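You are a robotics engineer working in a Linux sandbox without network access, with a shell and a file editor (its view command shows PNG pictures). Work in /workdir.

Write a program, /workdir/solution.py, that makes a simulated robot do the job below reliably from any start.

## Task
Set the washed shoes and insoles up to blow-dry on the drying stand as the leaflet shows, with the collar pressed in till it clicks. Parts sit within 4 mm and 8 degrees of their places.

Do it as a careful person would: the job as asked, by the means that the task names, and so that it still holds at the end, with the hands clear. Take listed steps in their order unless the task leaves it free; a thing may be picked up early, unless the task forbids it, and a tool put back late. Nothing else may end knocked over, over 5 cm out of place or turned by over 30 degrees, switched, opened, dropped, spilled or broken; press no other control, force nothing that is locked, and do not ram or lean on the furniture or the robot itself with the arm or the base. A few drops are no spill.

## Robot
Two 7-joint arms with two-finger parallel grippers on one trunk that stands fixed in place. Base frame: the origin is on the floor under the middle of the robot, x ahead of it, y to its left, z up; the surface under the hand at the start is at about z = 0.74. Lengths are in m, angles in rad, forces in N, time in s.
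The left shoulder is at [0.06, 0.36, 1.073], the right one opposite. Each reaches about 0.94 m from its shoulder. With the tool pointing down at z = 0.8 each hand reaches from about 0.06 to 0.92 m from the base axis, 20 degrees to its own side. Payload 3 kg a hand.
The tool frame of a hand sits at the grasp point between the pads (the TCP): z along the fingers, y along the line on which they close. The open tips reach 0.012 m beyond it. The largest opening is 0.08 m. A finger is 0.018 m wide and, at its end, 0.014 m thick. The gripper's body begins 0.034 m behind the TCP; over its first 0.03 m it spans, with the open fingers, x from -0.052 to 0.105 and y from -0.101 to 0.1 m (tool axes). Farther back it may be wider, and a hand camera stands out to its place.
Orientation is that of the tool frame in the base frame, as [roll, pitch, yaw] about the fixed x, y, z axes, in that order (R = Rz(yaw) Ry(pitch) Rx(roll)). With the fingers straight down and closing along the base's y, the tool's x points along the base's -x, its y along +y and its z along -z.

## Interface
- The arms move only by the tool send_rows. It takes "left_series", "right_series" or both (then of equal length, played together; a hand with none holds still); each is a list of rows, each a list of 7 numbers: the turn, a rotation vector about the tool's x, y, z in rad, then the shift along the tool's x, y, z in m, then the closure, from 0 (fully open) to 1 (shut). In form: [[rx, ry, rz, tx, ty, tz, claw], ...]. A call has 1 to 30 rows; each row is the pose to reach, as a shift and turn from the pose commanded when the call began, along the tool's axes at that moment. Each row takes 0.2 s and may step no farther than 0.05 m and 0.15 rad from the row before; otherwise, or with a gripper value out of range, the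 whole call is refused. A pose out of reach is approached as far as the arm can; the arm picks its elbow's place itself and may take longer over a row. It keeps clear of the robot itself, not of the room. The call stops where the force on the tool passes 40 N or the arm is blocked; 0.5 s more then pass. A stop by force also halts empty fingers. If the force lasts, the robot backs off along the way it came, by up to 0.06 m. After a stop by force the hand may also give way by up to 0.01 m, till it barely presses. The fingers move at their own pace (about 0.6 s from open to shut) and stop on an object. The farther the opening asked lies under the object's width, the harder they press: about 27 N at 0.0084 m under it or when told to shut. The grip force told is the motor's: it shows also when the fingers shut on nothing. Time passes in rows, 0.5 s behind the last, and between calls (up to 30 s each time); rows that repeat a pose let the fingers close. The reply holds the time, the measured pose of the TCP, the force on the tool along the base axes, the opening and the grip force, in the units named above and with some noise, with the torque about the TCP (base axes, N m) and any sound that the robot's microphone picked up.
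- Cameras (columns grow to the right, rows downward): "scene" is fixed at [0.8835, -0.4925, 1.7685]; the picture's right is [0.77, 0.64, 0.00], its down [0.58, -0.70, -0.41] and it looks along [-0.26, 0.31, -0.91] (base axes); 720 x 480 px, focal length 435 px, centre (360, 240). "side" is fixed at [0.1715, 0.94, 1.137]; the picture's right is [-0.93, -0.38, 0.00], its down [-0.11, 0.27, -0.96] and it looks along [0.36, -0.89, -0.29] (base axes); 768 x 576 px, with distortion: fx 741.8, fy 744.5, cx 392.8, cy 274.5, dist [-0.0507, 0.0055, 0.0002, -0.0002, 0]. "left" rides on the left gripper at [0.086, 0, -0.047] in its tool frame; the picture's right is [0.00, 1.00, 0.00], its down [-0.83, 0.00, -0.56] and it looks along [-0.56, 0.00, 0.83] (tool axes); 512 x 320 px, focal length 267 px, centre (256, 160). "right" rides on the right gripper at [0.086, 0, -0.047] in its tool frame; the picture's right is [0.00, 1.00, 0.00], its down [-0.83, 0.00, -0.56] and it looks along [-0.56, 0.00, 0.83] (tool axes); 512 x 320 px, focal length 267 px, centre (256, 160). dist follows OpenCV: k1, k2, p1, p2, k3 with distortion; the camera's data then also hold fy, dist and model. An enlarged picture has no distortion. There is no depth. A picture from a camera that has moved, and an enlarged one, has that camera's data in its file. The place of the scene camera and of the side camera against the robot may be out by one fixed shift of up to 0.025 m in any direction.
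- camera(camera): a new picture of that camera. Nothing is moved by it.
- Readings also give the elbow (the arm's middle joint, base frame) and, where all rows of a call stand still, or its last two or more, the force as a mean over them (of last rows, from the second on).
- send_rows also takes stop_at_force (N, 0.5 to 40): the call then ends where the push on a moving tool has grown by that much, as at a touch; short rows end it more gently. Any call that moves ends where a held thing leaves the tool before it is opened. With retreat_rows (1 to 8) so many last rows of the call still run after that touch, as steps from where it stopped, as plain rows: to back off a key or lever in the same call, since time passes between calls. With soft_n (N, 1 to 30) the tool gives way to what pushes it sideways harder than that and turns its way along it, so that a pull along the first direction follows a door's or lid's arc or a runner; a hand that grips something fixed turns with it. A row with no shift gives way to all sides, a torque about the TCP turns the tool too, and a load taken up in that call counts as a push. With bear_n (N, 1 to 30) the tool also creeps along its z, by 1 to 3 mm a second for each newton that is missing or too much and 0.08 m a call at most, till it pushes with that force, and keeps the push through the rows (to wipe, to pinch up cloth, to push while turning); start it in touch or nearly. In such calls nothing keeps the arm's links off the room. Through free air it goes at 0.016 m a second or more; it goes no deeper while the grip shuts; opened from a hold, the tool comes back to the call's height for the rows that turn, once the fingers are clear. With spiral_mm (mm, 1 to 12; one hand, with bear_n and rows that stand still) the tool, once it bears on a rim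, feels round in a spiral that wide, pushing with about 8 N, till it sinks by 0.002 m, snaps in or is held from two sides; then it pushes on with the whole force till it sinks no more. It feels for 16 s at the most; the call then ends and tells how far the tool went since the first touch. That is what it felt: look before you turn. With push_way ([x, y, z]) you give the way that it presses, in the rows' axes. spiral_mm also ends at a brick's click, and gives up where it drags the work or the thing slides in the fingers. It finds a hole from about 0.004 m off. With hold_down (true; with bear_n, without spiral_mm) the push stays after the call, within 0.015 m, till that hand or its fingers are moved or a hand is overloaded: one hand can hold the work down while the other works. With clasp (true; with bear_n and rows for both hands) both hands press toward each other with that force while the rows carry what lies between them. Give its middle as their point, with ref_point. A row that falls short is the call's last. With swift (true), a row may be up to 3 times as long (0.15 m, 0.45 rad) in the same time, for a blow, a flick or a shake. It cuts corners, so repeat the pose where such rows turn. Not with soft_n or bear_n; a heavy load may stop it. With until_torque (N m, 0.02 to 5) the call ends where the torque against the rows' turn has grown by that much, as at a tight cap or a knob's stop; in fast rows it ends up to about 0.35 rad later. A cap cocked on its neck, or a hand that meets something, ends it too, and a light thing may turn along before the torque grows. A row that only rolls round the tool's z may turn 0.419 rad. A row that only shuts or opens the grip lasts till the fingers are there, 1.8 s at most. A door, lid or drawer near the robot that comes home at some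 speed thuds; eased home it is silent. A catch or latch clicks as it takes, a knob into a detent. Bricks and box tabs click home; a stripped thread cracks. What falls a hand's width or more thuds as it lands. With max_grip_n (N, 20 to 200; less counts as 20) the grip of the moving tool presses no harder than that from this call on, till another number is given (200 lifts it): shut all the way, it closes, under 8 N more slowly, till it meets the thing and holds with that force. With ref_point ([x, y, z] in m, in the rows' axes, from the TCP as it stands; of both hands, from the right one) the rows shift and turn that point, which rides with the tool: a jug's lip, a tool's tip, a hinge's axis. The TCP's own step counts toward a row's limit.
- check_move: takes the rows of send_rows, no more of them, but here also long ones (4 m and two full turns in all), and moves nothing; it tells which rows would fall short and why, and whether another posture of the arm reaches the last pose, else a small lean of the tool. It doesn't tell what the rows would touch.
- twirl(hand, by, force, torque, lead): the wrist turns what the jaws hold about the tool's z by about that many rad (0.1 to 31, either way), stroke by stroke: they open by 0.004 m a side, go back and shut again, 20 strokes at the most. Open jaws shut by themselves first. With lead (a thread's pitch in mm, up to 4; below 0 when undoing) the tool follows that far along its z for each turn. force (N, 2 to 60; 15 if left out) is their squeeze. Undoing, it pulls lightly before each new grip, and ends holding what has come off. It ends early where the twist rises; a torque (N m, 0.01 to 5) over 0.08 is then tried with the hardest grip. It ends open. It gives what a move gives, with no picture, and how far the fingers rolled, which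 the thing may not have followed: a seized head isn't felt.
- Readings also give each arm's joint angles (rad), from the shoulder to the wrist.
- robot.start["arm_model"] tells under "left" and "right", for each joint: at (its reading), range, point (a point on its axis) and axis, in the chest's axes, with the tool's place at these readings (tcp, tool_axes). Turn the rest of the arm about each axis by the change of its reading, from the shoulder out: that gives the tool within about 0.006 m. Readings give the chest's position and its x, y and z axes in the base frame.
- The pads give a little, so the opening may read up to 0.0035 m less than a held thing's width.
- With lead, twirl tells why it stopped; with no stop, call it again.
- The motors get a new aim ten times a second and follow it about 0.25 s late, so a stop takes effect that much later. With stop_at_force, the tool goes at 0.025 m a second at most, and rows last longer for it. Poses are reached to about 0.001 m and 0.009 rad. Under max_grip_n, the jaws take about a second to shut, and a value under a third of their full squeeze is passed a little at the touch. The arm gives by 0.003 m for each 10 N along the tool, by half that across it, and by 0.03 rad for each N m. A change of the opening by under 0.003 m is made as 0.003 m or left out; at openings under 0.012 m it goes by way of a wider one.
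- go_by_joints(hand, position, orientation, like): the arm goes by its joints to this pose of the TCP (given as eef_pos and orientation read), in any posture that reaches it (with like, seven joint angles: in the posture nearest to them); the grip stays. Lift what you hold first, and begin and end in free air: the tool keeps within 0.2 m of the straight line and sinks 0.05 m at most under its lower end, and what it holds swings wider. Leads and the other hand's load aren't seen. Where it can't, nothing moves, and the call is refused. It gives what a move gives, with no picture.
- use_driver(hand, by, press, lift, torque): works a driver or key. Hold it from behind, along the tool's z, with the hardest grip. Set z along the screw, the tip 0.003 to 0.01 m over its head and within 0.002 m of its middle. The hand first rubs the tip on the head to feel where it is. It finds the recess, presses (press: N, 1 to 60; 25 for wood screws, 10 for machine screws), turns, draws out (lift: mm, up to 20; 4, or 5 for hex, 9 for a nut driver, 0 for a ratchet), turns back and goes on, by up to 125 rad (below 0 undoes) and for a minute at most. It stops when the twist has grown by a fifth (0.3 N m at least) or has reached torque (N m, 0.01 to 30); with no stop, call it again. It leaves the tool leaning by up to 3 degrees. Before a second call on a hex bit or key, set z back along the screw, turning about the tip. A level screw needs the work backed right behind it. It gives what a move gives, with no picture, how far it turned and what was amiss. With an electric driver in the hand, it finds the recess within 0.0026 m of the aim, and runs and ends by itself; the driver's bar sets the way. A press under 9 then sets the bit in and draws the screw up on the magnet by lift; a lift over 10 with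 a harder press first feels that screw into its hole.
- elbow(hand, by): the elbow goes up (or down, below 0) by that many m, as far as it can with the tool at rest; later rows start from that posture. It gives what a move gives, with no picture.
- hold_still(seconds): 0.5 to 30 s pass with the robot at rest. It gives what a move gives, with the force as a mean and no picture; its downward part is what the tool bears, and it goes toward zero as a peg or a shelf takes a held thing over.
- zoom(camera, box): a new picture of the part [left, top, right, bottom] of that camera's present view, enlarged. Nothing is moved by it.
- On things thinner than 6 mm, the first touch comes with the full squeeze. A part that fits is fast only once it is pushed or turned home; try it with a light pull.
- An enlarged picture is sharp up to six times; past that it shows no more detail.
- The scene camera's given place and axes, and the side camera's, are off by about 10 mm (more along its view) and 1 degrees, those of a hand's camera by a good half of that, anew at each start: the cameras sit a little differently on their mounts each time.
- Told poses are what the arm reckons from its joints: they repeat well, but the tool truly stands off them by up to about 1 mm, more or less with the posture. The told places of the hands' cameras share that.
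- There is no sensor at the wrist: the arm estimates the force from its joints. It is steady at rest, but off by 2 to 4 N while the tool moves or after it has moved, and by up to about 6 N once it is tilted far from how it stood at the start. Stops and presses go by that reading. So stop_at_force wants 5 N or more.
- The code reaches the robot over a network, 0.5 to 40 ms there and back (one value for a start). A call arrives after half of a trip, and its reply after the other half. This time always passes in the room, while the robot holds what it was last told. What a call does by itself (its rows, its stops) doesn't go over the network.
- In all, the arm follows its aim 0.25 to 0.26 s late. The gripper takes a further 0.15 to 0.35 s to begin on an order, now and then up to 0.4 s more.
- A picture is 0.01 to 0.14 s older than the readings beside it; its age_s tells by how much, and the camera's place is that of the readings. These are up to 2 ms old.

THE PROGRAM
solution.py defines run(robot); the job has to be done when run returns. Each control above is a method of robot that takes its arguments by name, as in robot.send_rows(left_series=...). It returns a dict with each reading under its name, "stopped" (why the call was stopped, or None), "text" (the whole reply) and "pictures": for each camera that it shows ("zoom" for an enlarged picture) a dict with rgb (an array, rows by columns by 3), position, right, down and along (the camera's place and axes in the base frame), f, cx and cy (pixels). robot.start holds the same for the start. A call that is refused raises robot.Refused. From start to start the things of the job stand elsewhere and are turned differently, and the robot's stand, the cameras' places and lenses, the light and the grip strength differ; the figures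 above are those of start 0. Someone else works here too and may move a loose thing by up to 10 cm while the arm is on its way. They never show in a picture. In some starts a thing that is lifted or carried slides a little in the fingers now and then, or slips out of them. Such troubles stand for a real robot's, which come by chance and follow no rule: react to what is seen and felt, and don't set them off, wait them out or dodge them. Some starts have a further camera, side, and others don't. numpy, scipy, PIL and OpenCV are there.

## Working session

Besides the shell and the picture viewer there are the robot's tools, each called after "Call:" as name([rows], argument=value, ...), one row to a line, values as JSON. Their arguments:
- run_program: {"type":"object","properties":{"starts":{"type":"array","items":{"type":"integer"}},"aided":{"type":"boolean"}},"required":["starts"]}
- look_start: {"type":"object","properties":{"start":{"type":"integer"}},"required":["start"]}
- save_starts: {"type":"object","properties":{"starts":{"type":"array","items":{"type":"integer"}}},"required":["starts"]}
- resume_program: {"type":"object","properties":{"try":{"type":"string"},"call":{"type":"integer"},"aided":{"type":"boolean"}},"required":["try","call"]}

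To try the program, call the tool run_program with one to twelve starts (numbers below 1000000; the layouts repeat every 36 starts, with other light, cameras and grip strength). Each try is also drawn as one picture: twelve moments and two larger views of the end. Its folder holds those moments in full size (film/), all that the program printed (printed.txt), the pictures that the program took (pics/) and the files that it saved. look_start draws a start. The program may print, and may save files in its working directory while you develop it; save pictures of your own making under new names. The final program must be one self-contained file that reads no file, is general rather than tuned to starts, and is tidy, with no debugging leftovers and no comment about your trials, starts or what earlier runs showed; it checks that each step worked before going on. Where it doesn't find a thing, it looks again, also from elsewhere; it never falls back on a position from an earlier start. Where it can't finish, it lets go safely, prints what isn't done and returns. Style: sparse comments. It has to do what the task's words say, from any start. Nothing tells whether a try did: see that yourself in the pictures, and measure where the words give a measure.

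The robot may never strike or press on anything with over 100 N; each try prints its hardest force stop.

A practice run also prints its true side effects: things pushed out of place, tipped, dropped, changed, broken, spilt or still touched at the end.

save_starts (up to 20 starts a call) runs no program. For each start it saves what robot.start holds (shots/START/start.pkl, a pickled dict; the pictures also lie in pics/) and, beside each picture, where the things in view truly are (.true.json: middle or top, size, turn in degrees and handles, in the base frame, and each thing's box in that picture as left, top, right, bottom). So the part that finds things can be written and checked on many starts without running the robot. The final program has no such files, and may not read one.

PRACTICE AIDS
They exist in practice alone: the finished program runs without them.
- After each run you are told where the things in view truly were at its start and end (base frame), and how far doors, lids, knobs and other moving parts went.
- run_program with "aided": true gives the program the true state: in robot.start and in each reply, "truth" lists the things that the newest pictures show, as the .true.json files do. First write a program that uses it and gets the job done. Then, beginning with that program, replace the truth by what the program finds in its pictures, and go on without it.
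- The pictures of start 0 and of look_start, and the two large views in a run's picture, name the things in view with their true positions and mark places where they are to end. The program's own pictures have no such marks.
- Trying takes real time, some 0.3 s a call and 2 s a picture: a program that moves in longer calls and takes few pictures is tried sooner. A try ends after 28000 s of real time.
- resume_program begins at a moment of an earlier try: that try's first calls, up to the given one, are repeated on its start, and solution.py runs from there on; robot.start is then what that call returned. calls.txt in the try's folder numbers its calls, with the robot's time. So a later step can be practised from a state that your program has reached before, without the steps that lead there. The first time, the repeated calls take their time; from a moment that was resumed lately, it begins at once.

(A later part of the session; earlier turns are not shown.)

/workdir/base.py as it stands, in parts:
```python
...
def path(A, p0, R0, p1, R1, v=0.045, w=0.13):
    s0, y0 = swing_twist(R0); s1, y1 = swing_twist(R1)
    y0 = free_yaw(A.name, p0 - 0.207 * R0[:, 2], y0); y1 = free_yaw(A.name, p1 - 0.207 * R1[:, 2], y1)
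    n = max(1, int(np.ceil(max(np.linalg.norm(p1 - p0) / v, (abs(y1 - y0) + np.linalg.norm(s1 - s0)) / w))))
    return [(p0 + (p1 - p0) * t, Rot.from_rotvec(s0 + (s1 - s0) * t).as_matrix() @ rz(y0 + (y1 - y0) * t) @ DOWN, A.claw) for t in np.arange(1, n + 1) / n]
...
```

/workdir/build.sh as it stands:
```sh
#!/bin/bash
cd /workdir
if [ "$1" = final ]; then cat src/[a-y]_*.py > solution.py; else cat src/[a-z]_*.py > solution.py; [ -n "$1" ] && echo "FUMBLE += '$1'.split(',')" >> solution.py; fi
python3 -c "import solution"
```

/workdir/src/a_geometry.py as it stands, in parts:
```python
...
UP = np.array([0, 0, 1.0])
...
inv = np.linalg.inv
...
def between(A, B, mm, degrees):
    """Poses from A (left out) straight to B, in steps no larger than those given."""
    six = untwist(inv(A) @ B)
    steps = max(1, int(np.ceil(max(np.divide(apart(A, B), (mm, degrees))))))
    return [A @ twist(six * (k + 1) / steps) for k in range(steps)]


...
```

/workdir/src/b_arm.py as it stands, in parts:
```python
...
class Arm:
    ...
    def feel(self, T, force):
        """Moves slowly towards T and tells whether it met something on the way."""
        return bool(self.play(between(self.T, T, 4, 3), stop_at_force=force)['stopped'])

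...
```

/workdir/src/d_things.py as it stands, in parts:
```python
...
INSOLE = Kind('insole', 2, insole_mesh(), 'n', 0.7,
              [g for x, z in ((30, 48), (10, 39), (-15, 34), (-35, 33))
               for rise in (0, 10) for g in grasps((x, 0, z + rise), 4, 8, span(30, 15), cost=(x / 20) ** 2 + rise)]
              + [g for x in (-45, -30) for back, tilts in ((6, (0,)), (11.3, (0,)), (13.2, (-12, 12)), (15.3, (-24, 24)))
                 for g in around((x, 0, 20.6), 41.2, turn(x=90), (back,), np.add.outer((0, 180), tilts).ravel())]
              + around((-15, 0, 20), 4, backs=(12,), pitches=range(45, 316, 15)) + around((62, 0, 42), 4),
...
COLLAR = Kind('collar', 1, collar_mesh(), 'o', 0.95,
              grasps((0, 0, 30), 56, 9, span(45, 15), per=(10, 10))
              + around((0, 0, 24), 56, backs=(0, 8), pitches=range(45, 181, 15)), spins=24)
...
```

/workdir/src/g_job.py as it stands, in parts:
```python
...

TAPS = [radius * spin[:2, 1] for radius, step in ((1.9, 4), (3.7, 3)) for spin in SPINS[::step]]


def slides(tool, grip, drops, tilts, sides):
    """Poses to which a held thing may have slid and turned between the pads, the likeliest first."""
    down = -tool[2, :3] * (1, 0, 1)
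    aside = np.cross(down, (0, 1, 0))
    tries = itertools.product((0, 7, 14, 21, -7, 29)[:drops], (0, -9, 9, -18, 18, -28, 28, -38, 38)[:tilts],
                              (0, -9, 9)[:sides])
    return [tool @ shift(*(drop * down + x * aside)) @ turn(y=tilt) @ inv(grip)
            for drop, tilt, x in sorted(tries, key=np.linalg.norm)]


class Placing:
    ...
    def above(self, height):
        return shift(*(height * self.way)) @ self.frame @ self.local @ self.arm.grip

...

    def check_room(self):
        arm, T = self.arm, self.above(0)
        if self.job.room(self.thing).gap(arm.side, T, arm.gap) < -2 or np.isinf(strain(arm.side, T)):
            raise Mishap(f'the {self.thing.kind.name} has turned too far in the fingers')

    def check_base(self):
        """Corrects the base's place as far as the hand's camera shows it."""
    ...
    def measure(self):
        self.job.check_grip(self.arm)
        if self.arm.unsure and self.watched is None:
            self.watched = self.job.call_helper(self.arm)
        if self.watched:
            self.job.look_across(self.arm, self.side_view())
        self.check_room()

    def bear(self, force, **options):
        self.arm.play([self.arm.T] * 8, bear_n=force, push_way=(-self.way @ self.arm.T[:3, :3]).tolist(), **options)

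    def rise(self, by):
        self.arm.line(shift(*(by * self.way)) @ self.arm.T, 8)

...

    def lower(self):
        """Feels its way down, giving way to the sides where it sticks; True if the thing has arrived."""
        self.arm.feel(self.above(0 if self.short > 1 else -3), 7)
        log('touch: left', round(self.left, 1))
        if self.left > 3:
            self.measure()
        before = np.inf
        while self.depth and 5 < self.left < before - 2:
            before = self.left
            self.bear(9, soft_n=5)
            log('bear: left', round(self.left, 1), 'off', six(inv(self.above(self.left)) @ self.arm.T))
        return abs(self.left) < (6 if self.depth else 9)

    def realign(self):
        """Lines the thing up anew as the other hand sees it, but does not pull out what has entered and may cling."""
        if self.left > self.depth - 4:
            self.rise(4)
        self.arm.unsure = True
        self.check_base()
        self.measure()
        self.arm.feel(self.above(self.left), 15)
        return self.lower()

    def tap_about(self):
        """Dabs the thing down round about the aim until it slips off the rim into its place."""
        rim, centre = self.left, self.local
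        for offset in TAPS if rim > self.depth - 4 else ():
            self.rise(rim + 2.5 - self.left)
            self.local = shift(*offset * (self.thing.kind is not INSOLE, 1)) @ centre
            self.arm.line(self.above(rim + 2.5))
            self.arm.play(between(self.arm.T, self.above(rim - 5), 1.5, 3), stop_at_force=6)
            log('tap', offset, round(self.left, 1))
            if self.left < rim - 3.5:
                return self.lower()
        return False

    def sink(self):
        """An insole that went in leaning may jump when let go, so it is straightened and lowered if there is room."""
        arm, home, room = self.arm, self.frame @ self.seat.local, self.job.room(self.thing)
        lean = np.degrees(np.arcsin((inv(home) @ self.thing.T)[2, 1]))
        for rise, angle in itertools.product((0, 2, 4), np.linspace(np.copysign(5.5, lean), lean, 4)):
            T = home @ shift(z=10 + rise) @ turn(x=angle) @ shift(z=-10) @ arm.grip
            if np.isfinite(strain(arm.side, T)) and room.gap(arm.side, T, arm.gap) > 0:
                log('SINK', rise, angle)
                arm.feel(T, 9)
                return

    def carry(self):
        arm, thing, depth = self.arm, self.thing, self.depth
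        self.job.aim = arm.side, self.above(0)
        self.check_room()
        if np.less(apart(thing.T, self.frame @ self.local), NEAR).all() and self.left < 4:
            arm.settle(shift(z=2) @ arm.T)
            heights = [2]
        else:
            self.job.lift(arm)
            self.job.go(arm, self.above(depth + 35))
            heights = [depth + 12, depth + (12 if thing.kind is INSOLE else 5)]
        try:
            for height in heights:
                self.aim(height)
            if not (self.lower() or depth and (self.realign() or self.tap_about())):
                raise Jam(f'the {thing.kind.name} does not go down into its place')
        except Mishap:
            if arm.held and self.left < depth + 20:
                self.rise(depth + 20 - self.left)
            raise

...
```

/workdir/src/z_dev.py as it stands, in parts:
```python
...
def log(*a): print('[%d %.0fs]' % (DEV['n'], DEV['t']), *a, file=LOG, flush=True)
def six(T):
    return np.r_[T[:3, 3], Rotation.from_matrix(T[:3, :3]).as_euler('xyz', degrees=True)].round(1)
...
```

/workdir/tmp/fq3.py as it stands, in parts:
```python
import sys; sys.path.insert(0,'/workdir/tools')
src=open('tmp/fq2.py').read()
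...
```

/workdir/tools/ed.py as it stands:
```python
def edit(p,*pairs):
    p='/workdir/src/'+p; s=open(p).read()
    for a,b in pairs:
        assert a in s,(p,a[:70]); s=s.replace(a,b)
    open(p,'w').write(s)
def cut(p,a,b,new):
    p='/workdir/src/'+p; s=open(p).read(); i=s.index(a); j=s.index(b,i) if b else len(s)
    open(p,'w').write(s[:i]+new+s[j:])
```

```bash
cd /workdir; cat src/b_arm.py; cat src/d_things.py
```

```text
# ---------------------------------------------------------------- arms

SHOULDER = {'left': np.array([60, 360, 333.0]), 'right': np.array([60, -360, 333.0])}
CAMERA = pose(np.transpose([[0, 1, 0], [-0.8271, 0, -0.5621], [-0.5621, 0, 0.8271]]), (86, 0, -47))
WIDE = 80


def posture(side, T):
    """Joint angles with the elbow up for tool poses T, with the wrist, the elbow and the wrist's distance."""
    x, z = T[..., :3, 0], T[..., :3, 2]
    wrist = hub = T[..., :3, 3] - 207 * z
    for _ in range(6):
        line = wrist - SHOULDER[side]
        way, span = unit(line), np.clip(length(line), 200, 719.3)
        left = unit(np.cross(UP, way))
        above = np.cross(way, left)
        dip = np.arccos((span ** 2 + 392.8 ** 2 - 326.6 ** 2) / (2 * span * 392.8)) + 0.2116
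        forearm = way * np.cos(dip)[..., None] - above * np.sin(dip)[..., None]
        bend = np.cross(forearm, z)
        bent_back = (dot(bend, left) < 0) & (dot(forearm, z) > 0.88)
        hinge = bend * np.where(bent_back, -1, 1)[..., None] + 0.15 * left
        hinge = unit(hinge - z * dot(hinge, z)[..., None])
        out = np.cross(z, hinge)
        wrist = hub - 88 * out
    rise = np.arccos((span ** 2 + 326.6 ** 2 - 392.8 ** 2) / (2 * span * 326.6))
    elbow = SHOULDER[side] + 326.6 * (way * np.cos(rise)[..., None] + above * np.sin(rise)[..., None])
    sign = 1 if side == 'right' else -1
    joints = np.stack([sign * np.arctan2(way[..., 1], way[..., 0]), np.arccos(way[..., 2]) - rise - 0.2554, 0 * dip,
                       dip + rise + 0.2554, sign * np.arctan2(dot(hinge, np.cross(forearm, left)), dot(hinge, left)),
                       np.arctan2(dot(forearm, out), dot(forearm, z)),
                       wrap(sign * np.arctan2(dot(x, hinge), -dot(x, out)) + 0.785) - 0.785], -1)
    return joints, wrist, elbow, length(wrist - SHOULDER[side])


def excess(value, easy, scale):
    return (np.maximum(value - easy, 0) / scale) ** 2


def strain(side, T):
    """How awkward the tool poses are for the arm: 0 is easy, inf is out of reach."""
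    joints, wrist, _, span = posture(side, T)
    across, roll, bend, spin = joints[..., 0], abs(joints[..., 4]), joints[..., 5], abs(joints[..., 6] + 0.785)
    cost = (excess(span, 690, 14) + excess(spin, 2.1, 0.3) + excess(280, wrist[..., 0], 25) + excess(across, 0.95, 0.1)
            + 0.1 * spin + 0.5 * roll ** 2)
    fine = (span < 715) & (span > 270) & (wrist[..., 0] > 200) & (across < 1.25)
    return np.where(fine & (spin < 2.7) & (roll < 2.1) & (bend > -0.35) & (bend < 2.8), cost, np.inf)


def sweep(side, A, B):
    """Poses on the straight line from A to B that turn the hand the way its joints would."""
    ends = np.array([A, B])
    joints = posture(side, ends)[0]
    joints[:, ::2] *= 1 if side == 'right' else -1

    def blend(pair, steps):
        return np.linspace(pair[0], pair[1], steps + 1)

    def turns(steps):
        q = blend(joints, steps)
        R = Rotation.from_euler('ZY', np.c_[q[:, 0], q[:, 1] + q[:, 3]]) * Rotation.from_euler('ZYZ', q[:, 4:])
        errors = (R[[0, -1]].inv() * Rotation.from_matrix(ends[:, :3, :3])).as_rotvec()
        return R * Rotation.from_rotvec(blend(errors, steps))

    R = turns(20)
    steps = int(max(apart(A, B)[0] / 35, 20 * (R[:-1].inv() * R[1:]).magnitude().max() / 0.125)) + 1
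    return list(map(pose, turns(steps).as_matrix(), blend(ends[:, :3, 3], steps)))[1:]


def hand_boxes(opening):
    """The hand as boxes (low and high corner) in the tool frame; the fingers come first."""
    g = opening / 2
    finger = [((-9, g, -7), (9, g + 13.5, 12)), ((-10, g + 2, -17), (10, g + 19, -7)),
              ((-10.5, g + 3, -34), (10.5, g + 26, -17))]
    other = [((a[0], -b[1], a[2]), (b[0], -a[1], b[2])) for a, b in finger]
    return np.array([*finger, *other, ((-20, -101, -55), (20, 101, -34)), ((-32, -103, -100), (32, 103, -55)),
                     ((-53, -19, -82), (-20, 19, -43)), ((20, -24, -100), (112, 24, -35)),
                     ((-55, -55, -290), (55, 55, -100))], float)


def hand_corners(opening):
    boxes = hand_boxes(opening)
    return np.vstack([boxes[:, pick, (0, 1, 2)] for pick in itertools.product((0, 1), repeat=3)])


@functools.cache
def hand_mesh(opening):
    """The hand without its wrist, in the tool frame."""
    return Mesh(*[block(*(low + high)[:2] / 2, *(high - low)[:2] / 2, (low[2], high[2]), 'w')
                  for low, high in hand_boxes(opening)[:-1]])


def hand_gap(points, opening):
    """The least distance, up to 30 mm, from the hand to points given in the tool frame."""
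    points = points[(points[:, 2] < 42) & (points[:, 2] > -320) & (abs(points[:, 1]) < 133)
                    & (abs(points[:, 0] - 28) < 114)]
    gap = 30.0
    for low, high in hand_boxes(opening):
        outside = np.maximum(low - points, points - high)
        outside = outside[outside.max(1) < gap]
        if len(outside):
            gap = min(gap, (length(np.maximum(outside, 0)) + np.minimum(outside.max(1), 0)).min())
    return gap


class Arm:
    """grip is the tool's pose in the frame of the held thing; seen is the same as the hand's camera makes it out.

    width is the gap at which the fingers first held it.
    unsure tells that the other hand should look at it too, and strange that this hand did not recognise it.
    """

    def __init__(self, robot, side, sounds):
        self.robot, self.side, self.sounds, self.partner = robot, side, sounds, None
        self.mount, self.white, self.opening = np.eye(4), None, WIDE
        self.held = self.grasp = self.grip = self.seen = self.width = None
        self.unsure = self.strange = False
        self.read(robot.start)

    def read(self, reply, lost=False):
        side = self.side
        self.T = pose(Rotation.from_euler('xyz', reply[side + '_orientation']).as_matrix(),
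                      1000 * np.array(reply[side + '_eef_pos']) - TABLE)
        self.gap = 1000 * reply[side + '_finger_gap']
        self.force = np.array(reply[side + '_contact_force'])
        self.joints = np.array(reply[side + '_joint angles'])
        if self.held:
            self.held.T = self.T @ inv(self.grip)
            if lost or not self.grips(self.grasp):
                thing, self.held = self.held, None
                raise Slip(f'the {thing.kind.name} slipped out of the fingers', thing)

    def play(self, poses, **options):
        """Runs through up to 30 poses and returns the reply."""
        steps = [untwist(inv(self.T) @ T) for T in poses[:30]]
        rows = [[*map(float, six[3:]), *map(float, six[:3] / 1000), 1 - self.opening / WIDE] for six in steps]
        reply = self.robot.send_rows(**{self.side + '_series': rows}, **options)
        self.sounds += re.findall(r'\b(snap|pop)\b', reply['text'])
        self.read(reply, 'left the tool' in (reply['stopped'] or ''))
        self.partner.read(reply)
        return reply

    def follow(self, poses):
        """Runs through the poses and raises Mishap if that is cut short."""
        for start in range(0, len(poses), 26):
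            part = poses[start:start + 26]
            stopped = self.play(between(self.T, part[0], 45, 8) + part[1:])['stopped']
            if stopped or np.greater(apart(self.T, part[-1]), (24, 10)).any():
                raise Mishap(f'the {self.side} arm did not get there: {stopped or "out of reach"}')

    def line(self, T, step=20):
        self.follow(between(self.T, T, step, 6))

    def settle(self, T):
        for _ in range(3):
            distance, angle = apart(self.T, T)
            if distance < 0.3 and angle < 0.2:
                break
            self.follow(between(self.T, T, 10, 3) + [T])

    def feel(self, T, force):
        """Moves slowly towards T and tells whether it met something on the way."""
        return bool(self.play(between(self.T, T, 4, 3), stop_at_force=force)['stopped'])

    def open(self, opening):
        self.opening = float(np.clip(opening, 0, WIDE))
        self.play([self.T] * 3)

    @property
    def load(self):
        """Points on the held thing, in the tool frame."""
        return apply(inv(self.grip), self.held.mesh.cloud[::3]) if self.held else None

    def grips(self, grasp):
        return self.gap > max(1.2, 0.7 * grasp.width - 2)

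    def unwind(self):
        """Brings the elbow, which drifts as the hand moves, back up."""
        with contextlib.suppress(self.robot.Refused):
            self.read(self.robot.go_by_joints(
                hand=self.side, position=((self.T[:3, 3] + TABLE) / 1000).tolist(),
                orientation=Rotation.from_matrix(self.T[:3, :3]).as_euler('xyz').tolist(),
                like=posture(self.side, self.T)[0].tolist()))

    def picture(self, thing=None, margin=15):
        """A picture of the hand's camera, enlarged to the thing if one is given."""
        if thing is not None:
            points = apply(inv(self.T @ self.mount @ CAMERA) @ thing.T, thing.mesh.vertices)
            depth = np.maximum(points[:, 2:], 20)
            pixels = np.clip(points[:, :2] / depth * 266.7, (-256, -160), (256, 160))
            low, high = pixels.min(0), pixels.max(0)
            half = max(((high - low) / 2 + margin * 266.7 / depth.mean()) / (1.6, 1)) * np.array([1.6, 1])
            if half[1] < 130:
                half = np.maximum(half, (64, 40))
                middle = np.clip((low + high) / 2 + (256, 160), half, (512, 320) - half)
                reply = self.robot.zoom(camera=self.side, box=np.r_[middle - half, middle + half].tolist())
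                return View(self, reply['pictures']['zoom'])
        return View(self, self.robot.camera(camera=self.side)['pictures'][self.side])


# ---------------------------------------------------------------- the things and how to hold them

class Grasp:
    """A spare grasp serves to pick up what has fallen over, but not to seat it; a close one crowds the camera."""

    def __init__(self, T, width, play, cost, spare=False):
        self.T, self.width, self.cost, self.spare = T, width, cost, spare
        self.opening, self.close = min(width + 2 * play, WIDE), False


def grasps(point, width, play, pitches=(0,), rolls=(0,), yaws=(0,), frame=np.eye(4), cost=0, per=(15, 15)):
    """Grasps from above in the frame, closing along its y, with the camera on either side."""
    return [Grasp(shift(*point) @ frame @ turn(z=yaw) @ turn(x=roll) @ turn(y=pitch) @ DOWN @ turn(z=flip), width, play,
                  cost + (pitch / per[0]) ** 2 + (roll / per[1]) ** 2)
            for yaw, roll, pitch, flip in itertools.product(yaws, rolls, pitches, (0, 180))]


def around(point, width, frame=np.eye(4), backs=(0,), pitches=range(0, 360, 15), yaws=(0,), cost=3):
    """Spare grasps from all round the closing line, with the pads drawn back by these amounts."""
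    return [Grasp(g.T @ shift(z=-back), width, 9, cost + back / 3, True)
            for g in grasps(point, width, 9, pitches, yaws=yaws, frame=frame) for back in backs]


class Kind:
    """cue is the colour that gives a thing away, and needs the least score of a sighting."""

    def __init__(self, name, count, mesh, cue, needs, candidates=(), spins=1, rests=(np.eye(4),), trust=1):
        self.name, self.count, self.mesh, self.cue, self.rests, self.trust = name, count, mesh, cue, rests, trust
        self.needs, self.marks, self.alike, self.reversals = needs, mesh.marks(cue), [np.eye(4)], []
        self.round, self.candidates = spins > 4, candidates
        self.twins = np.array([turn(z=360 * k / spins) for k in range(spins)])
        for grasp in candidates:
            grasp.close = length(mesh.cloud - apply(grasp.T, CAMERA[:3, 3])).min() < 38
            grasp.cost += 1.5 * grasp.close

    @functools.cache
    def holds(self, spare=False):
        """The grasps that leave room for the thing itself, with or without the spare ones."""
        return [g for g in self.candidates if g.spare <= spare and self.admits(g.T, g.opening)]

    def admits(self, T, opening):
        return all(hand_gap(apply(inv(T @ shift(z=-back)), self.mesh.cloud), opening) > 1.2 for back in (0, 8, 20))

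    def misfit(self, A, B):
        """Distance of the middles (mm) and angle (degrees) between two poses.

        Turns that don't show are left out, and an insole's lean in its slot counts for little.
        """
        angle = min(apart(A, B @ twin)[1] for twin in self.twins)
        if self.round:
            angle = np.degrees(np.arccos(min(dot(A[:3, 2], B[:3, 2]), 1)))
        offset = apply(inv(B) @ A, self.mesh.centre) - self.mesh.centre
        return length(offset * (1, 0.4 if self is INSOLE else 1, 1)), angle

    def differ(self, A, B):
        distance, angle = self.misfit(A, B)
        return distance > 6 or angle > 12


class Thing:
    def __init__(self, kind, T):
        self.kind, self.mesh, self.T = kind, kind.mesh, T

    @property
    def middle(self):
        return apply(self.T, self.mesh.centre)

    @property
    def level(self):
        """The upright frame at the thing's origin that heads the way its x does."""
        return shift(*self.T[:3, 3]) @ turn(z=heading_of(self.T))

    @property
    def on_edge(self):
        return self.kind is INSOLE and self.T[2, 2] > 0.95

    @property
    def spread(self):
        """How it may be off where it rests."""
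        if self.on_edge:
            return np.array([30, 30, 0, 0.15, 0, 0.5])
        if self.kind is DRYER or max(dot(self.T[2, :3], rest[2, :3]) for rest in self.kind.rests) < 0.9999:
            return LOOSE
        return SLIDING * (1, 1, 1, 1, 1, not self.kind.round)


def span(limit, step):
    return np.arange(-limit, limit + 1, step)


STAND = Kind('stand', 1, stand_mesh(), 't', 0.9)
LEAFLET = Kind('leaflet', 1, leaflet_mesh(), 'c', 0.65, trust=0.02)
RACK = Kind('insole rack', 1, rack_mesh(), 'd', 0.65, spins=2)
HOLDER = Kind('dryer holder', 1, holder_mesh(), 'd', 0.8, spins=4)
SHOE = Kind('shoe', 2, shoe_mesh(), 'g', 0.8,
            grasps((14, 0, 40), 51.5, 10, span(30, 15), span(10, 10), per=(15, 6))
            + around((-35, 0, 16), 66) + around((-50, 0, 18), 36, turn(x=90)), trust=0.2)
INSOLE = Kind('insole', 2, insole_mesh(), 'n', 0.7,
              [g for x, z in ((30, 48), (10, 39), (-15, 34), (-35, 33))
               for rise in (0, 10) for g in grasps((x, 0, z + rise), 4, 8, span(30, 15), cost=(x / 20) ** 2 + rise)]
              + [g for x in (-45, -30) for back, tilts in ((6, (0,)), (11.3, (0,)), (13.2, (-12, 12)), (15.3, (-24, 24)))
                 for g in around((x, 0, 20.6), 41.2, turn(x=90), (back,), np.add.outer((0, 180), tilts).ravel())]
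              + around((-15, 0, 20), 4, backs=(12,), pitches=range(45, 316, 15)) + around((62, 0, 42), 4),
              rests=(shift(z=1.95) @ turn(x=90), shift(z=1.95) @ turn(x=-90)))
JOINER = Kind('joiner', 2, joiner_mesh(), 'k', 0.95,
              grasps((0, 0, 53), 20, 9, span(45, 15), per=(10, 10))
              + [g for z, width in ((53, 20), (31, 29), (9, 20))
                 for g in around((0, 0, z), width, backs=(0, 6), pitches=range(30, 181, 15))], spins=24)
SPOUT = Kind('spout', 2, spout_mesh(), 'b', 0.85,
             grasps((17, 0, 47), 22, 9, span(45, 15), span(40, 10), per=(10, 10))
             + around((37.5, 0, 20), 28, backs=(6,), pitches=span(45, 15), yaws=(-30, 0, 30))
             + around((37.5, 0, 12), 28, turn(z=90), (0, 6)) + around((-40.6, 0, 18), 22, turn(z=90), (0, 6))
             + around((-20, 0, 46), 22, turn(x=90), (0, 6)) + around((-20, 0, 46), 22))
CARTRIDGE = Kind('cartridge', 1, cartridge_mesh(), 'l', 0.95,
                 grasps((0, 0, 22), 5.8, 8, span(20, 10), per=(10, 10))
                 + around((0, 0, 22), 5.8, pitches=span(45, 15)) + around((0, 0, 22), 19.6, pitches=span(45, 15), yaws=(90,))
                 + [g for back, pitches in ((10.3, (0,)), (12.8, (-15, 15)), (15.3, (-30, 30)))
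                    for g in around((0, 0, 3), 44.2, backs=(back,), pitches=pitches, yaws=range(0, 180, 20))]
                 + around((0, 0, 3), 44.2, backs=(0, 8), pitches=range(60, 301, 20), yaws=range(0, 180, 20)), spins=2)
COLLAR = Kind('collar', 1, collar_mesh(), 'o', 0.95,
              grasps((0, 0, 30), 56, 9, span(45, 15), per=(10, 10))
              + around((0, 0, 24), 56, backs=(0, 8), pitches=range(45, 181, 15)), spins=24)
DRYER = Kind('dryer', 1, dryer_mesh(), 'p', 0.9,
             grasps((0, 0, 112), 56.4, 10, span(45, 15), span(30, 15), yaws=(-20, 0, 20))
             + [g for side in (-1, 1) for rise in (0, -15, -30, -45) for yaw in span(20, 10)
                for g in grasps((0, 0, 65), 51.5, 9, (side * (90 - rise),), frame=turn(z=90 + yaw), per=(90, 90),
                                cost=(yaw / 12) ** 2 + (rise / 20) ** 2)]
             + [g for z, width in ((65, 51.5), (112, 56.4)) for side in (-90, 90) for g in around(
                 (0, 0, z), width, turn(z=90), (7,), side + span(45, 15), span(27, 9))]
             + [g for roll in (-110, -90, -70, 70, 90, 110)
                for g in around((75, 0, 97), 34.5, turn(x=roll, y=-3.75), (0, 6), span(45, 15), cost=12)]
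             + around((0, 0, 15), 40, backs=(0, 6), pitches=range(60, 181, 20), yaws=range(0, 360, 30), cost=20),
             rests=(shift(z=19.5) @ turn(84.9, 6.1), shift(z=19.5) @ turn(-84.9, 6.1)))
CARTRIDGE.alike = [turn(z=yaw) for yaw in range(0, 180, 30)]
DRYER.alike = [turn(z=yaw) for yaw in (0, -6, 6, -12, 12, -20, 20, -30, 30)]
SPOUT.alike = [shift(37.5) @ turn(z=yaw) @ shift(-37.5) for yaw in (0, -10, 10)]
SPOUT.reversals = [shift(-3.1) @ turn(z=180)]
LEAFLET.alike = [shift(x, y) for x in span(20, 20) for y in span(16, 16)]
RACK.alike = [shift(y=y) @ turn(z=yaw) for y in (-4, 0, 4) for yaw in (-3, 0, 3)]
KINDS = (LEAFLET, STAND, HOLDER, RACK, SHOE, INSOLE, SPOUT, CARTRIDGE, COLLAR, DRYER, JOINER)


class Seat:
    """A place for a kind of thing on a base.

    depth is how far the thing sinks in, push how hard it is pressed home and sag how it settles when let go.
    """

    def __init__(self, kind, x, y, z, depth=0, push=0, leeway=(3.4, 7), sag=np.eye(4)):
        self.kind, self.local, self.depth, self.push, self.sag = kind, shift(x, y, z), depth, push, sag
        self.leeway = np.array(leeway)


DROOP = shift(37.5, 0, -8.6) @ turn(y=-4) @ shift(-37.5, 0, 8.6)
LIST = shift(20) @ turn(y=1.8) @ shift(-20)
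STEPS = [[Seat(SHOE, -60, y, 12, leeway=(2.3, 2.5)) for y in (-44, 44)],
         [Seat(INSOLE, -60.3, y, 12, 20, leeway=(2.2, 10)) for y in (-102.4, 102.4)],
         [Seat(JOINER, 68, y, 18, 24, 10) for y in (-44, 44)],
         [Seat(SPOUT, 30.5, y, 56, 24, 10, (2.2, 1.9), DROOP) for y in (-44, 44)],
         [Seat(CARTRIDGE, 132, 0, 18, 24, 6, (3, 5))],
         [Seat(COLLAR, 132, 0, 34, 8, 25)],
         [Seat(DRYER, 132, 0, 46, 28, 8, (2, 4), LIST)]]
SEATS = [seat for seats in STEPS for seat in seats]
COVERS = dict(zip(STEPS[2] + STEPS[4], STEPS[3] + STEPS[5]))
IN_HOLDER = Seat(DRYER, 0, 0, 7, 29, sag=LIST)
IN_COLLAR = Seat(DRYER, 132, 0, 46, 28, sag=LIST)
IN_RACK = [Seat(INSOLE, -3, y, 10, 20) for y in (-20, 20)]
SPINS = np.array([turn(z=yaw) for yaw in range(0, 360, 15)])
```

```bash
cd /workdir; cat src/z_dev.py; cat tools/sum.sh; ls runs | tail -30
```

```text
# ---------------------------------------------------------------- development only
import pickle, time, traceback, warnings; warnings.filterwarnings('ignore')
np.set_printoptions(suppress=True, precision=2, linewidth=200)
NAMES = {'drying stand': STAND, 'leaflet': LEAFLET, 'wooden insole holder': RACK, 'wooden dryer holder': HOLDER,
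         'washed green shoe': SHOE, 'washed insole': INSOLE, 'pipe joiner': JOINER, 'air spout': SPOUT,
         'scent cartridge': CARTRIDGE, 'dryer collar': COLLAR, 'travel hair dryer': DRYER}
FUMBLE = []
DEV = dict(n=0, t=0, truth={}, views=[])
LOG = open('log.txt', 'w') if __name__ != 'solution' else None
def log(*a): print('[%d %.0fs]' % (DEV['n'], DEV['t']), *a, file=LOG, flush=True)
def six(T):
    return np.r_[T[:3, 3], Rotation.from_matrix(T[:3, :3]).as_euler('xyz', degrees=True)].round(1)
def truth_of(thing):
    c = [(np.array(t['centre']) * 1000 - TABLE, t) for t in DEV.get('now') or [] if NAMES.get(t['name']) is thing.kind]
    if not c: return ''
    p, t = min(c, key=lambda c: length(c[0] - thing.middle))
    return 'truth-est %s tilt %s/%.0f' % (((p - thing.middle) @ thing.T[:3, :3]).round(1), t['tilt'], np.degrees(np.arccos(min(1, thing.T[2, 2]))))
class Spy:
    def __init__(s, robot):
        s.robot, s.start, s.Refused = robot, robot.start, robot.Refused
        s.note(robot.start)
    def note(s, r):
        DEV['t'] = r.get('time', DEV['t'])
        if r.get('truth') and r.get('pictures'):
            job = DEV.get('job')
            for t in r['truth']:
                c = np.array(t['centre']) * 1000 - TABLE
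                mine = [length(th.middle - c) for th in job.all(NAMES.get(t['name']))] if job else []
                key = (t['name'], tuple(c.round(-1)))
                if mine and min(mine) > 8 and key not in DEV['truth']:
                    DEV['truth'][key] = 1; log('TRUTH off', t['name'], round(min(mine), 1), c, t['yaw'], t['tilt'])
            DEV['now'] = r['truth']; DEV.setdefault('alltruth', []).extend(r['truth'])
    def __getattr__(s, name):
        def call(**kw):
            DEV['n'] += 1
            try: r = getattr(s.robot, name)(**kw)
            except s.Refused as e: log('REFUSED', name, str(e)[:200]); raise
            s.note(r)
            opts = {k: v for k, v in kw.items() if 'series' not in k}
            if name == 'send_rows':
                side = 'left' if 'left_series' in kw else 'right'
                snd = [l for l in r['text'].split('\n') if 'sound' in l.lower() or 'heard' in l.lower()]
                if 'spiral_mm' in kw: log('  SPIRAL', [l for l in r['text'].split('\n') if not l.startswith(('left', 'right', 'time', 'chest', 'truth'))][:4])
                if r['stopped'] or 'bear_n' in kw or snd:
                    log('  rows', {k: v for k, v in opts.items() if k != 'push_way'}, 'F', np.array(r[side + '_contact_force']), 'gap', r[side + '_finger_gap'], 'STOP', (r['stopped'] or '').replace('the force on the tool changed by as much as was asked; the commanded pose now lies on the row', 'FORCE#').split('#')[0][:250], snd)
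                if not r['stopped'] and 'short' in r['text']: log('  SHORT', [l[:300] for l in r['text'].split('\n') if 'short' in l])
                if False:
                    DEV['shown'] = 1; log({k: v for k, v in r.items() if k not in ('truth', 'pictures', 'arm_model') and 'left' not in k and 'right' not in k and k != 'text'}); log(r['text'][:300])
            if name == 'elbow': log('  elbow', kw['hand'], r['stopped'], DEV.get('q' + kw['hand']), '->', np.array(r[kw['hand'] + '_joint angles']), r['text'][:100].split('\n')[0])
            if name == 'go_by_joints':
                log('  unwind', kw['hand'], r['stopped'], DEV.get('q' + kw['hand']), '->', np.array(r[kw['hand'] + '_joint angles']), 'off %.1f' % length(1e3 * (np.array(r[kw['hand'] + '_eef_pos']) - kw['position'])))
            for sd in SIDES:
                if sd + '_joint angles' in r:
                    DEV['q' + sd] = q = np.array(r[sd + '_joint angles']); DEV['drift'] = max(DEV.get('drift', 0), abs(q[2]))
            return r
        return call
_fit = fit
def fit(thing, views, others, reaches, spread, frame=None):
    before = thing.T.copy()
    q = _fit(thing, views, others, reaches, spread, frame)
    if reaches is not NARROWING: return q
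    quiet = frame is not None and (spread[0] == 9 or any(a.held is thing and a.seen is not None for a in DEV['job'].arms.values()))
    if quiet and q < DEV.get(('q', DEV['n']), 0): return q
    DEV['q', DEV['n']] = q
    if frame is None:
        key = ('f', DEV['n'], id(thing))
        if q < DEV.get(key, -1) + 0.05: return q
        DEV[key] = q
    if frame is None: log(' fit', thing.kind.name, len(views), 'q %.2f' % q, six(thing.T), 'moved %.1f %.1f' % apart(before, thing.T))
    elif not quiet: log(' grip', thing.kind.name, 'q %.2f' % q, 'delta', six(inv(frame) @ thing.T @ inv(before) @ frame))
    if len(views) == 1:
        v = views[0]; im = cv2.convertScaleAbs(v.rgb[..., ::-1], alpha=1.2)
        for u in v.project(v.outline(thing, others)[0])[0]: cv2.circle(im, tuple(int(x) for x in (u - 0.5) * 16), 8, (0, 0, 255), -1, cv2.LINE_AA, 4)
        cv2.imwrite('fit_%03d_%s.jpg' % (DEV['n'], thing.kind.name[:6].strip()), im)
    return q
_cal = calibrate
def calibrate(arms, things, views, reaches):
    t0 = time.process_time(); before = [t.T.copy() for t in things]
    _cal(arms, things, views, reaches)
    log('mounts', {a.side: np.r_[a.mount[:3, 3], np.degrees(untwist(a.mount)[3:])] for a in arms}, 'cpu %.1f' % (time.process_time() - t0))
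    for t, b in zip(things, before):
      if max(apart(b, t.T)) > 2.5: log('   ', t.kind.name, six(t.T), 'moved %.1f %.1f' % apart(b, t.T))
_pic = Arm.picture
def picture(s, *a):
    v = _pic(s, *a); job = DEV['job']
    DEV['views'].append(dict(n=DEV['n'], side=s.side, T=s.T, gap=s.gap, mount=s.mount, white=s.white, f=v.f, cx=v.centre[0], cy=v.centre[1],
                             png=cv2.imencode('.png', v.rgb)[1].tobytes(), truth=DEV.get('now'),
                             things=[(t.kind.name, t.T.copy(), t is s.held) for t in job.things]))
    return v
Arm.picture = picture
_init = Job.__init__
def init(s, robot):
    _init(s, robot); DEV['job'] = s
Job.__init__ = init
_open = Arm.open
def open_(s, o):
    _open(s, o); log('  open', s.side, round(o, 1), '-> gap', round(s.gap, 1), 'F', s.force, 'q', s.joints)
Arm.open = open_
_take = Job.take
def take(s, arm, thing, where, grasp, opening):
    log('TAKE', arm.side, thing.kind.name, 'grasp', six(grasp.T @ DOWN), 'opening', opening, 'tool', six(where @ grasp.T @ DOWN))
    return _take(s, arm, thing, where, grasp, opening)
Job.take = take
_put = Job.put
def put(s, arm, stop, where, opening):
    log('PUT', six(where), 'tool', six(where @ arm.grip @ DOWN), 'F', arm.force)
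    th = arm.held
    if th.kind.name in FUMBLE and stop.seat in SEATS:
        FUMBLE.remove(th.kind.name); rng = np.random.default_rng(int(1e3 * abs(th.T[0, 3])))
        s.lift(arm); room = s.room(th)
        for k in range(300):
            spot = np.r_[th.middle[:2] + rng.uniform() * (s.stand.middle - th.middle)[:2] + rng.normal(size=2) * (30 + k / 2), 0]
            R = twist(np.r_[0, 0, 0, unit(np.r_[rng.normal(size=2), 0]) * np.radians(rng.uniform(35, 70))]) @ pose(th.T[:3, :3], 0)
            R[:3, 3] = spot - R[:3, :3] @ th.mesh.centre; R[2, 3] += 45 - th.mesh.lowest(R)
            if s.table.holds(spot, 110) and room.to_things([spot + 15 * UP], 200) > th.mesh.radius + 10 and room.toll(arm.side, R @ arm.grip, 80, 80) < 3 and strain(arm.side, R @ arm.grip) < 3: break
        s.go(arm, R @ arm.grip); arm.held = None; arm.open(80); arm.line(arm.T @ shift(z=-60))
        raise Slip('FUMBLED ' + th.kind.name, th)
    if th.kind.name + '+' in FUMBLE and stop.seat in SEATS:
        FUMBLE.remove(th.kind.name + '+'); a = np.random.default_rng(int(1e3 * abs(th.T[0, 3]))).uniform(0, 6.28)
        where = shift(2.8 * np.cos(a), 2.8 * np.sin(a)) @ where; log('SKEW', (inv(stop.base.T) @ where)[:2, 3] - stop.seat.local[:2, 3])
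    _put(s, arm, stop, where, opening)
Job.put = put
_run = run
def run(robot):
    t0 = time.time()
    try: _run(Spy(robot))
    except Exception: log(traceback.format_exc()); print(traceback.format_exc()[-120:])
    if 'truth' in robot.start:
        T = {}
        for t in robot.camera(camera='scene')['truth'] + DEV.get('now', []): T.setdefault((t['name'], tuple(t['centre'])), t)
        T = list(T.values()); st = [t for t in T if NAMES[t['name']] is STAND]; out = []
        if st:
            c0 = np.array(st[0]['centre']) * 1000 - TABLE - (0, 0, 21); yaw = st[0]['yaw']
            for mine in DEV['job'].all(STAND):
                c0 = c0 + np.clip(mine.T[:3, 3] - c0, -0.3, 0.3); yaw += np.clip((heading_of(mine.T) - yaw + 180) % 360 - 180, -0.5, 0.5)
            B = shift(*c0) @ turn(z=yaw)
            for seat in SEATS:
                H = B @ seat.local; want = apply(H, seat.kind.mesh.centre)
                c = [(length(np.array(t['centre']) * 1000 - TABLE - want), k) for k, t in enumerate(T) if NAMES[t['name']] is seat.kind]
                if c:
                    d, k = min(c); t = T[k]; n = 180 if seat.kind is CARTRIDGE else 360
                    dy = 0 if seat.kind.round else (t['yaw'] - st[0]['yaw'] + n / 2) % n - n / 2
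                    out.append('%s %.1f/%d/%d' % (seat.kind.name[:3], d, dy, t['tilt']))
                    log('TRUE', seat.kind.name, ((np.array(t['centre']) * 1000 - TABLE - want) @ B[:3, :3]).round(1), dy, t['tilt'])
                else: out.append(seat.kind.name[:3] + ' ?')
        print(' '.join(out)); log('TRUE', ' '.join(out))
    pickle.dump(DEV['views'], open('views.pkl', 'wb'))
    print('real %.0f robot %.0f calls %d q3 %.2f' % (time.time() - t0, DEV['t'], DEV['n'], DEV['drift']))
#!/bin/bash
# short summary of runs
for d in /workdir/runs/$1*; do echo "== $(basename $d) $(tail -1 $d/printed.txt)"; grep -E "MISHAP|LOOK|REFUSED|Error|Stuck|thud|ADOPT|DRAG|EASE|plan .* ([3-9][0-9]\.|inf)" $d/log.txt | cut -c1-${2:-130} | head -${3:-12}; done
043_start46
043_start48
043_start49
043_start50
043_start52
043_start53
043_start54
043_start56
043_start58
043_start59
044_start37
045_start37
046_start37
047_start37
047_start42
047_start43
047_start48
047_start58
047_start59
047_start74
047_start76
047_start83
047_start87
047_start91
047_start93
048_start42
048_start49
048_start50
048_start58
049_start58
```

```bash
cd /workdir; tail -40 solution.py; cut -c1-220 runs/049_start58/log.txt | tail -40; grep -n "spiral" -B8 -A12 bak/src10/g_job.py | head -80
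```

```text
    t0 = time.time()
    try: _run(Spy(robot))
    except Exception: log(traceback.format_exc()); print(traceback.format_exc()[-120:])
    if 'truth' in robot.start:
        T = {}
        for t in robot.camera(camera='scene')['truth'] + DEV.get('now', []): T.setdefault((t['name'], tuple(t['centre'])), t)
        T = list(T.values()); st = [t for t in T if NAMES[t['name']] is STAND]; out = []
        if st:
            c0 = np.array(st[0]['centre']) * 1000 - TABLE - (0, 0, 21); yaw = st[0]['yaw']
            for mine in DEV['job'].all(STAND):
                c0 = c0 + np.clip(mine.T[:3, 3] - c0, -0.3, 0.3); yaw += np.clip((heading_of(mine.T) - yaw + 180) % 360 - 180, -0.5, 0.5)
            B = shift(*c0) @ turn(z=yaw)
            for seat in SEATS:
                H = B @ seat.local; want = apply(H, seat.kind.mesh.centre)
                c = [(length(np.array(t['centre']) * 1000 - TABLE - want), k) for k, t in enumerate(T) if NAMES[t['name']] is seat.kind]
                if c:
                    d, k = min(c); t = T[k]; n = 180 if seat.kind is CARTRIDGE else 360
                    dy = 0 if seat.kind.round else (t['yaw'] - st[0]['yaw'] + n / 2) % n - n / 2
                    out.append('%s %.1f/%d/%d' % (seat.kind.name[:3], d, dy, t['tilt']))
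                    log('TRUE', seat.kind.name, ((np.array(t['centre']) * 1000 - TABLE - want) @ B[:3, :3]).round(1), dy, t['tilt'])
                else: out.append(seat.kind.name[:3] + ' ?')
        print(' '.join(out)); log('TRUE', ' '.join(out))
    pickle.dump(DEV['views'], open('views.pkl', 'wb'))
    print('real %.0f robot %.0f calls %d q3 %.2f' % (time.time() - t0, DEV['t'], DEV['n'], DEV['drift']))

def run(robot):
    arm = Arm(robot, 'left', []); arm.partner = Arm(robot, 'right', []); arm.opening = 0
    def tilt():
        return [t['tilt'] for t in robot.camera(camera='scene')['truth'] if NAMES[t['name']] is DRYER]
    T0 = arm.T; print(six(T0 @ DOWN), tilt(), arm.force)
    r = arm.play(between(T0, shift(z=-9) @ T0, 0.8, 3), stop_at_force=5)
    rim = arm.T[2, 3]; print('rim', rim - T0[2, 3], arm.force, tilt(), bool(r['stopped']))
    for dy in np.arange(-0.4, 4.1, 0.7) + 0.6:
        row = []
        for dx in np.arange(-1, 4.1, 0.7):
            P = shift(dx, dy, rim - T0[2, 3]) @ T0
            up = shift(z=rim + 2 - arm.T[2, 3]) @ arm.T
            arm.play([up, shift(z=2) @ P, shift(z=2) @ P, P, shift(z=-1.5) @ P, shift(z=-1.5) @ P])
            row.append('%5.1f/%4.1f' % (arm.T[2, 3] - rim, arm.force[2]))
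        print('%4.1f' % dy, ' '.join(row), tilt())
554-        for _ in range(3):
555-            before = left()
556-            if not depth or before < 5:
557-                break
558-            bear(9, soft_n=5)
559-            log('bear: left', round(left(), 1), 'off', six(inv(above(left())) @ arm.T))
560-            if left() > before - 2:
561-                if left() > max(depth - 4, 5) and thing.kind is not INSOLE:
562:                    bear(9, spiral_mm=3)
563:                    log('spiral: left', round(left(), 1), 'off', six(inv(above(left())) @ arm.T))
564-                break
565-        if abs(left()) > (6 if depth else 9):
566-            arm.line(above(depth + 20), 8)
567-            raise Mishap(f'the {thing.kind.name} does not go down into its place')
568-        if seat and seat.push > 7:
569-            bear(seat.push)
570-        if seat in SEATS[-2:] and not self.clicked:
571-            bear(30)
572-        if short > 1 and thing.kind is INSOLE:
573-            self.sink(arm, base.T @ seat.local)
574-        log('put: left', round(left(), 1))
575-        arm.held, thing.T = None, base.T @ seat.local @ turn(z=heading_of(local)) @ seat.sag if base else where
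```

```bash
cd /workdir; for d in runs/047_* runs/048_* runs/043_*; do echo -n "$(basename $d): "; awk '/TAKE/{k=$5} /touch: left|bear: left|spiral: left/{ if(k=="collar") printf "%s %s; ", $3,$5 }' $d/log.txt; echo; done; for d in runs/047_* runs/048_*; do echo -n "$(basename $d): "; awk '/TAKE/{k=$5} /touch: left|bear: left|spiral: left/{ if(k=="travel"||k=="dryer") printf "%s %s; ", $3,$5 }' $d/log.txt; echo; done
```

```text
047_start37: touch: 0.7; 
047_start42: touch: 1.2; 
047_start43: touch: 7.4; bear: 7.3; spiral: 0.8; 
047_start48: touch: 1.4; 
047_start58: touch: 0.7; 
047_start59: touch: 0.8; 
047_start74: touch: 1.6; 
047_start76: touch: 1.6; 
047_start83: touch: 1.6; 
047_start87: touch: 0.7; 
047_start91: touch: 1.2; 
047_start93: touch: 1.4; 
048_start42: touch: 7.8; bear: 7.6; touch: 9.1; bear: 8.9; touch: 1.8; 
048_start49: touch: 8.3; bear: 8.2; touch: 1.5; 
048_start50: touch: 7.6; bear: 5.7; touch: 1.3; 
048_start58: touch: 8.0; bear: 7.8; touch: 7.8; bear: 7.8; touch: 1.9; 
043_start37: touch: 1.2; 
043_start43: touch: 7.3; bear: 7.1; spiral: 0.8; 
043_start46: touch: 1.0; 
043_start48: touch: 1.3; 
043_start49: touch: 1.5; 
043_start50: touch: 1.3; 
043_start52: touch: 1.1; 
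043_start53: touch: 7.0; bear: 1.3; 
043_start54: touch: 1.7; 
043_start56: touch: 1.5; 
043_start58: touch: 2.9; touch: 8.0; bear: 2.0; 
043_start59: 
047_start37: touch: -0.1; touch: 0.8; 
047_start42: touch: 0.4; touch: 27.7; bear: 28.8; spiral: 28.0; touch: 28.6; bear: 28.5; spiral: 28.4; touch: 0.3; touch: 0.3; 
047_start43: touch: 1.3; touch: 0.7; 
047_start48: touch: 25.9; bear: 25.7; spiral: -1.4; touch: 2.1; touch: 2.0; 
047_start58: touch: -0.0; touch: 28.4; bear: 28.2; spiral: 27.9; touch: 0.5; touch: 1.3; 
047_start59: touch: -0.0; touch: 1.2; touch: 1.9; 
047_start74: touch: 1.9; touch: 2.0; 
047_start76: touch: 28.1; bear: 0.9; touch: 0.1; touch: 1.4; 
047_start83: touch: -0.1; 
047_start87: touch: 2.0; 
047_start91: touch: -0.5; touch: 0.7; 
047_start93: touch: -0.9; touch: 27.6; bear: 27.6; spiral: -0.0; touch: 2.0; touch: 0.0; touch: 2.1; 
048_start42: touch: -0.9; touch: 28.8; bear: 28.7; touch: 28.5; bear: 28.6; touch: 11.7; bear: 11.6; touch: 11.5; bear: 11.5; touch: -0.2; touch: 28.3; bear: 28.3; touch: 28.0; bear: 28.1; touch: 0.6; 
048_start49: touch: 27.7; bear: 27.4; touch: 26.9; bear: 26.9; touch: 1.3; 
048_start50: touch: 0.5; touch: 27.9; bear: 27.8; touch: 27.9; bear: 27.8; touch: -0.1; touch: 28.4; bear: 28.2; touch: 28.0; bear: 27.9; touch: 0.3; 
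048_start58: touch: 23.5; bear: -1.6; touch: 29.1; bear: 28.7; touch: 27.8; bear: 26.9; touch: 1.1; touch: 1.1; 
```

```bash
cd /workdir; mkdir -p bak/src11; cp src/* bak/src11/; cat > tmp/e1.py <<'EOF'
import sys; sys.path.insert(0,'/workdir/tools')
from ed import *
cut('g_job.py','TAPS = [','def slides','')
edit('g_job.py',('the job\n\ndef slides','the job\n\ndef slides'))
cut('g_job.py','    def lower(self):','    def sink(self):','''    def lower(self):
        """Feels its way down, slowest at the rim, and gives way to the sides where it sticks; True if it arrives."""
        if not (self.on_rim and self.arm.feel(self.above(self.depth - 4), 6, 1)):
            self.arm.feel(self.above(0 if self.short > 1 else -3), 7)
        log('touch: left', round(self.left, 1))
        if self.left > 3:
            self.measure()
        before, slack = np.inf, 4 if self.thing.kind is COLLAR else 6 if self.depth else 9
        while self.depth and slack - 1 < self.left < before - 2:
            before = self.left
            self.bear(9, soft_n=5)
            log('bear: left', round(self.left, 1), 'off', six(inv(self.above(self.left)) @ self.arm.T))
        return abs(self.left) < slack

    def realign(self):
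        """Lines the thing up anew as the other hand sees it, but does not pull out what has entered and may cling."""
        if self.on_rim:
            self.rise(4)
        self.arm.unsure = True
        self.check_base()
        self.measure()
        self.arm.feel(self.above(self.left), 15)
        return self.lower()

    def feel_round(self):
        """Searches for the opening in a spiral and goes on down from where it is found."""
        if not self.on_rim or self.thing.kind is INSOLE:
            return False
        self.bear(9, spiral_mm=3)
        log('spiral: left', round(self.left, 1), 'off', six(inv(self.above(self.left)) @ self.arm.T))
        self.local[:2, 3] = (inv(self.frame) @ self.thing.T)[:2, 3]
        return not self.on_rim and self.lower()

''')
edit('g_job.py',('self.tap_about()','self.feel_round()'),
('''    def check_room(self):''','''    @property
    def on_rim(self):
        return self.left > self.depth - 4 > 0

    def check_room(self):'''))
edit('b_arm.py',('''    def feel(self, T, force):''','''    def feel(self, T, force, step=4):'''),('between(self.T, T, 4, 3), stop_at_force=force','between(self.T, T, step, 3), stop_at_force=force'))
EOF
python3 tmp/e1.py; ./build.sh; sed -n 255,285p src/g_job.py; grep -n "def between" -A10 src/a_geometry.py
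```

```text
def slides(tool, grip, drops, tilts, sides):
    """Poses to which a held thing may have slid and turned between the pads, the likeliest first."""
    down = -tool[2, :3] * (1, 0, 1)
    aside = np.cross(down, (0, 1, 0))
    tries = itertools.product((0, 7, 14, 21, -7, 29)[:drops], (0, -9, 9, -18, 18, -28, 28, -38, 38)[:tilts],
                              (0, -9, 9)[:sides])
    return [tool @ shift(*(drop * down + x * aside)) @ turn(y=tilt) @ inv(grip)
            for drop, tilt, x in sorted(tries, key=np.linalg.norm)]


class Placing:
    """One attempt to carry the held thing to where and to leave it there.

    short is how far that pose lies above the seat, and depth how far the thing is then sunk in.
    watched tells whether the other hand has a view from the side; it is None until that hand is called.
    """

    def __init__(self, job, arm, stop, where):
        self.job, self.arm, self.thing, self.seat, self.base = job, arm, arm.held, stop.seat, stop.base
        self.local, self.watched = inv(self.frame) @ where, None
        self.short = max(self.local[2, 3] - stop.seat.local[2, 3], 0) if stop.seat else 0
        self.depth = stop.seat.depth - self.short if stop.seat else 0
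        self.way = where[:3, 2] if self.depth else UP

    @property
    def frame(self):
        return self.base.T if self.base else np.eye(4)

    def above(self, height):
        return shift(*(height * self.way)) @ self.frame @ self.local @ self.arm.grip

100:def between(A, B, mm, degrees):
101-    """Poses from A (left out) straight to B, in steps no larger than those given."""
102-    six = untwist(inv(A) @ B)
103-    steps = max(1, int(np.ceil(max(np.divide(apart(A, B), (mm, degrees))))))
104-    return [A @ twist(six * (k + 1) / steps) for k in range(steps)]
105-
106-
107-# ---------------------------------------------------------------- shapes
108-
109-class Mesh:
110-    """Quads lofted through rings of points; each quad has a colour letter."""
```

```bash
cd /workdir; cat > tmp/e1.py <<'EOF'
import sys; sys.path.insert(0,'/workdir/tools')
from ed import *
edit('g_job.py',
('''        before, slack = np.inf, 4 if self.thing.kind is COLLAR else 6 if self.depth else 9
        while self.depth and slack - 1 < self.left < before - 2:''','''        before = np.inf
        while self.depth and self.slack - 1 < self.left < before - 2:'''),
('return abs(self.left) < slack','return abs(self.left) < self.slack'),
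('''        self.way = where[:3, 2] if self.depth else UP
''','''        self.way = where[:3, 2] if self.depth else UP
        self.slack = 4 if self.thing.kind is COLLAR else 6 if self.depth else 9
'''),
('''        return not self.on_rim and self.lower()''','''        return abs(self.left) < self.slack or not self.on_rim and self.lower()'''),
('''    short is how far that pose lies above the seat, and depth how far the thing is then sunk in.
''','''    short is how far that pose lies above the seat, depth how far the thing is then sunk in, and slack how far from
    that pose it counts as arrived.
'''))
EOF
python3 tmp/e1.py; ./build.sh 'dryer+,collar+,spout+,joiner+'
```

```text
(no output)
```

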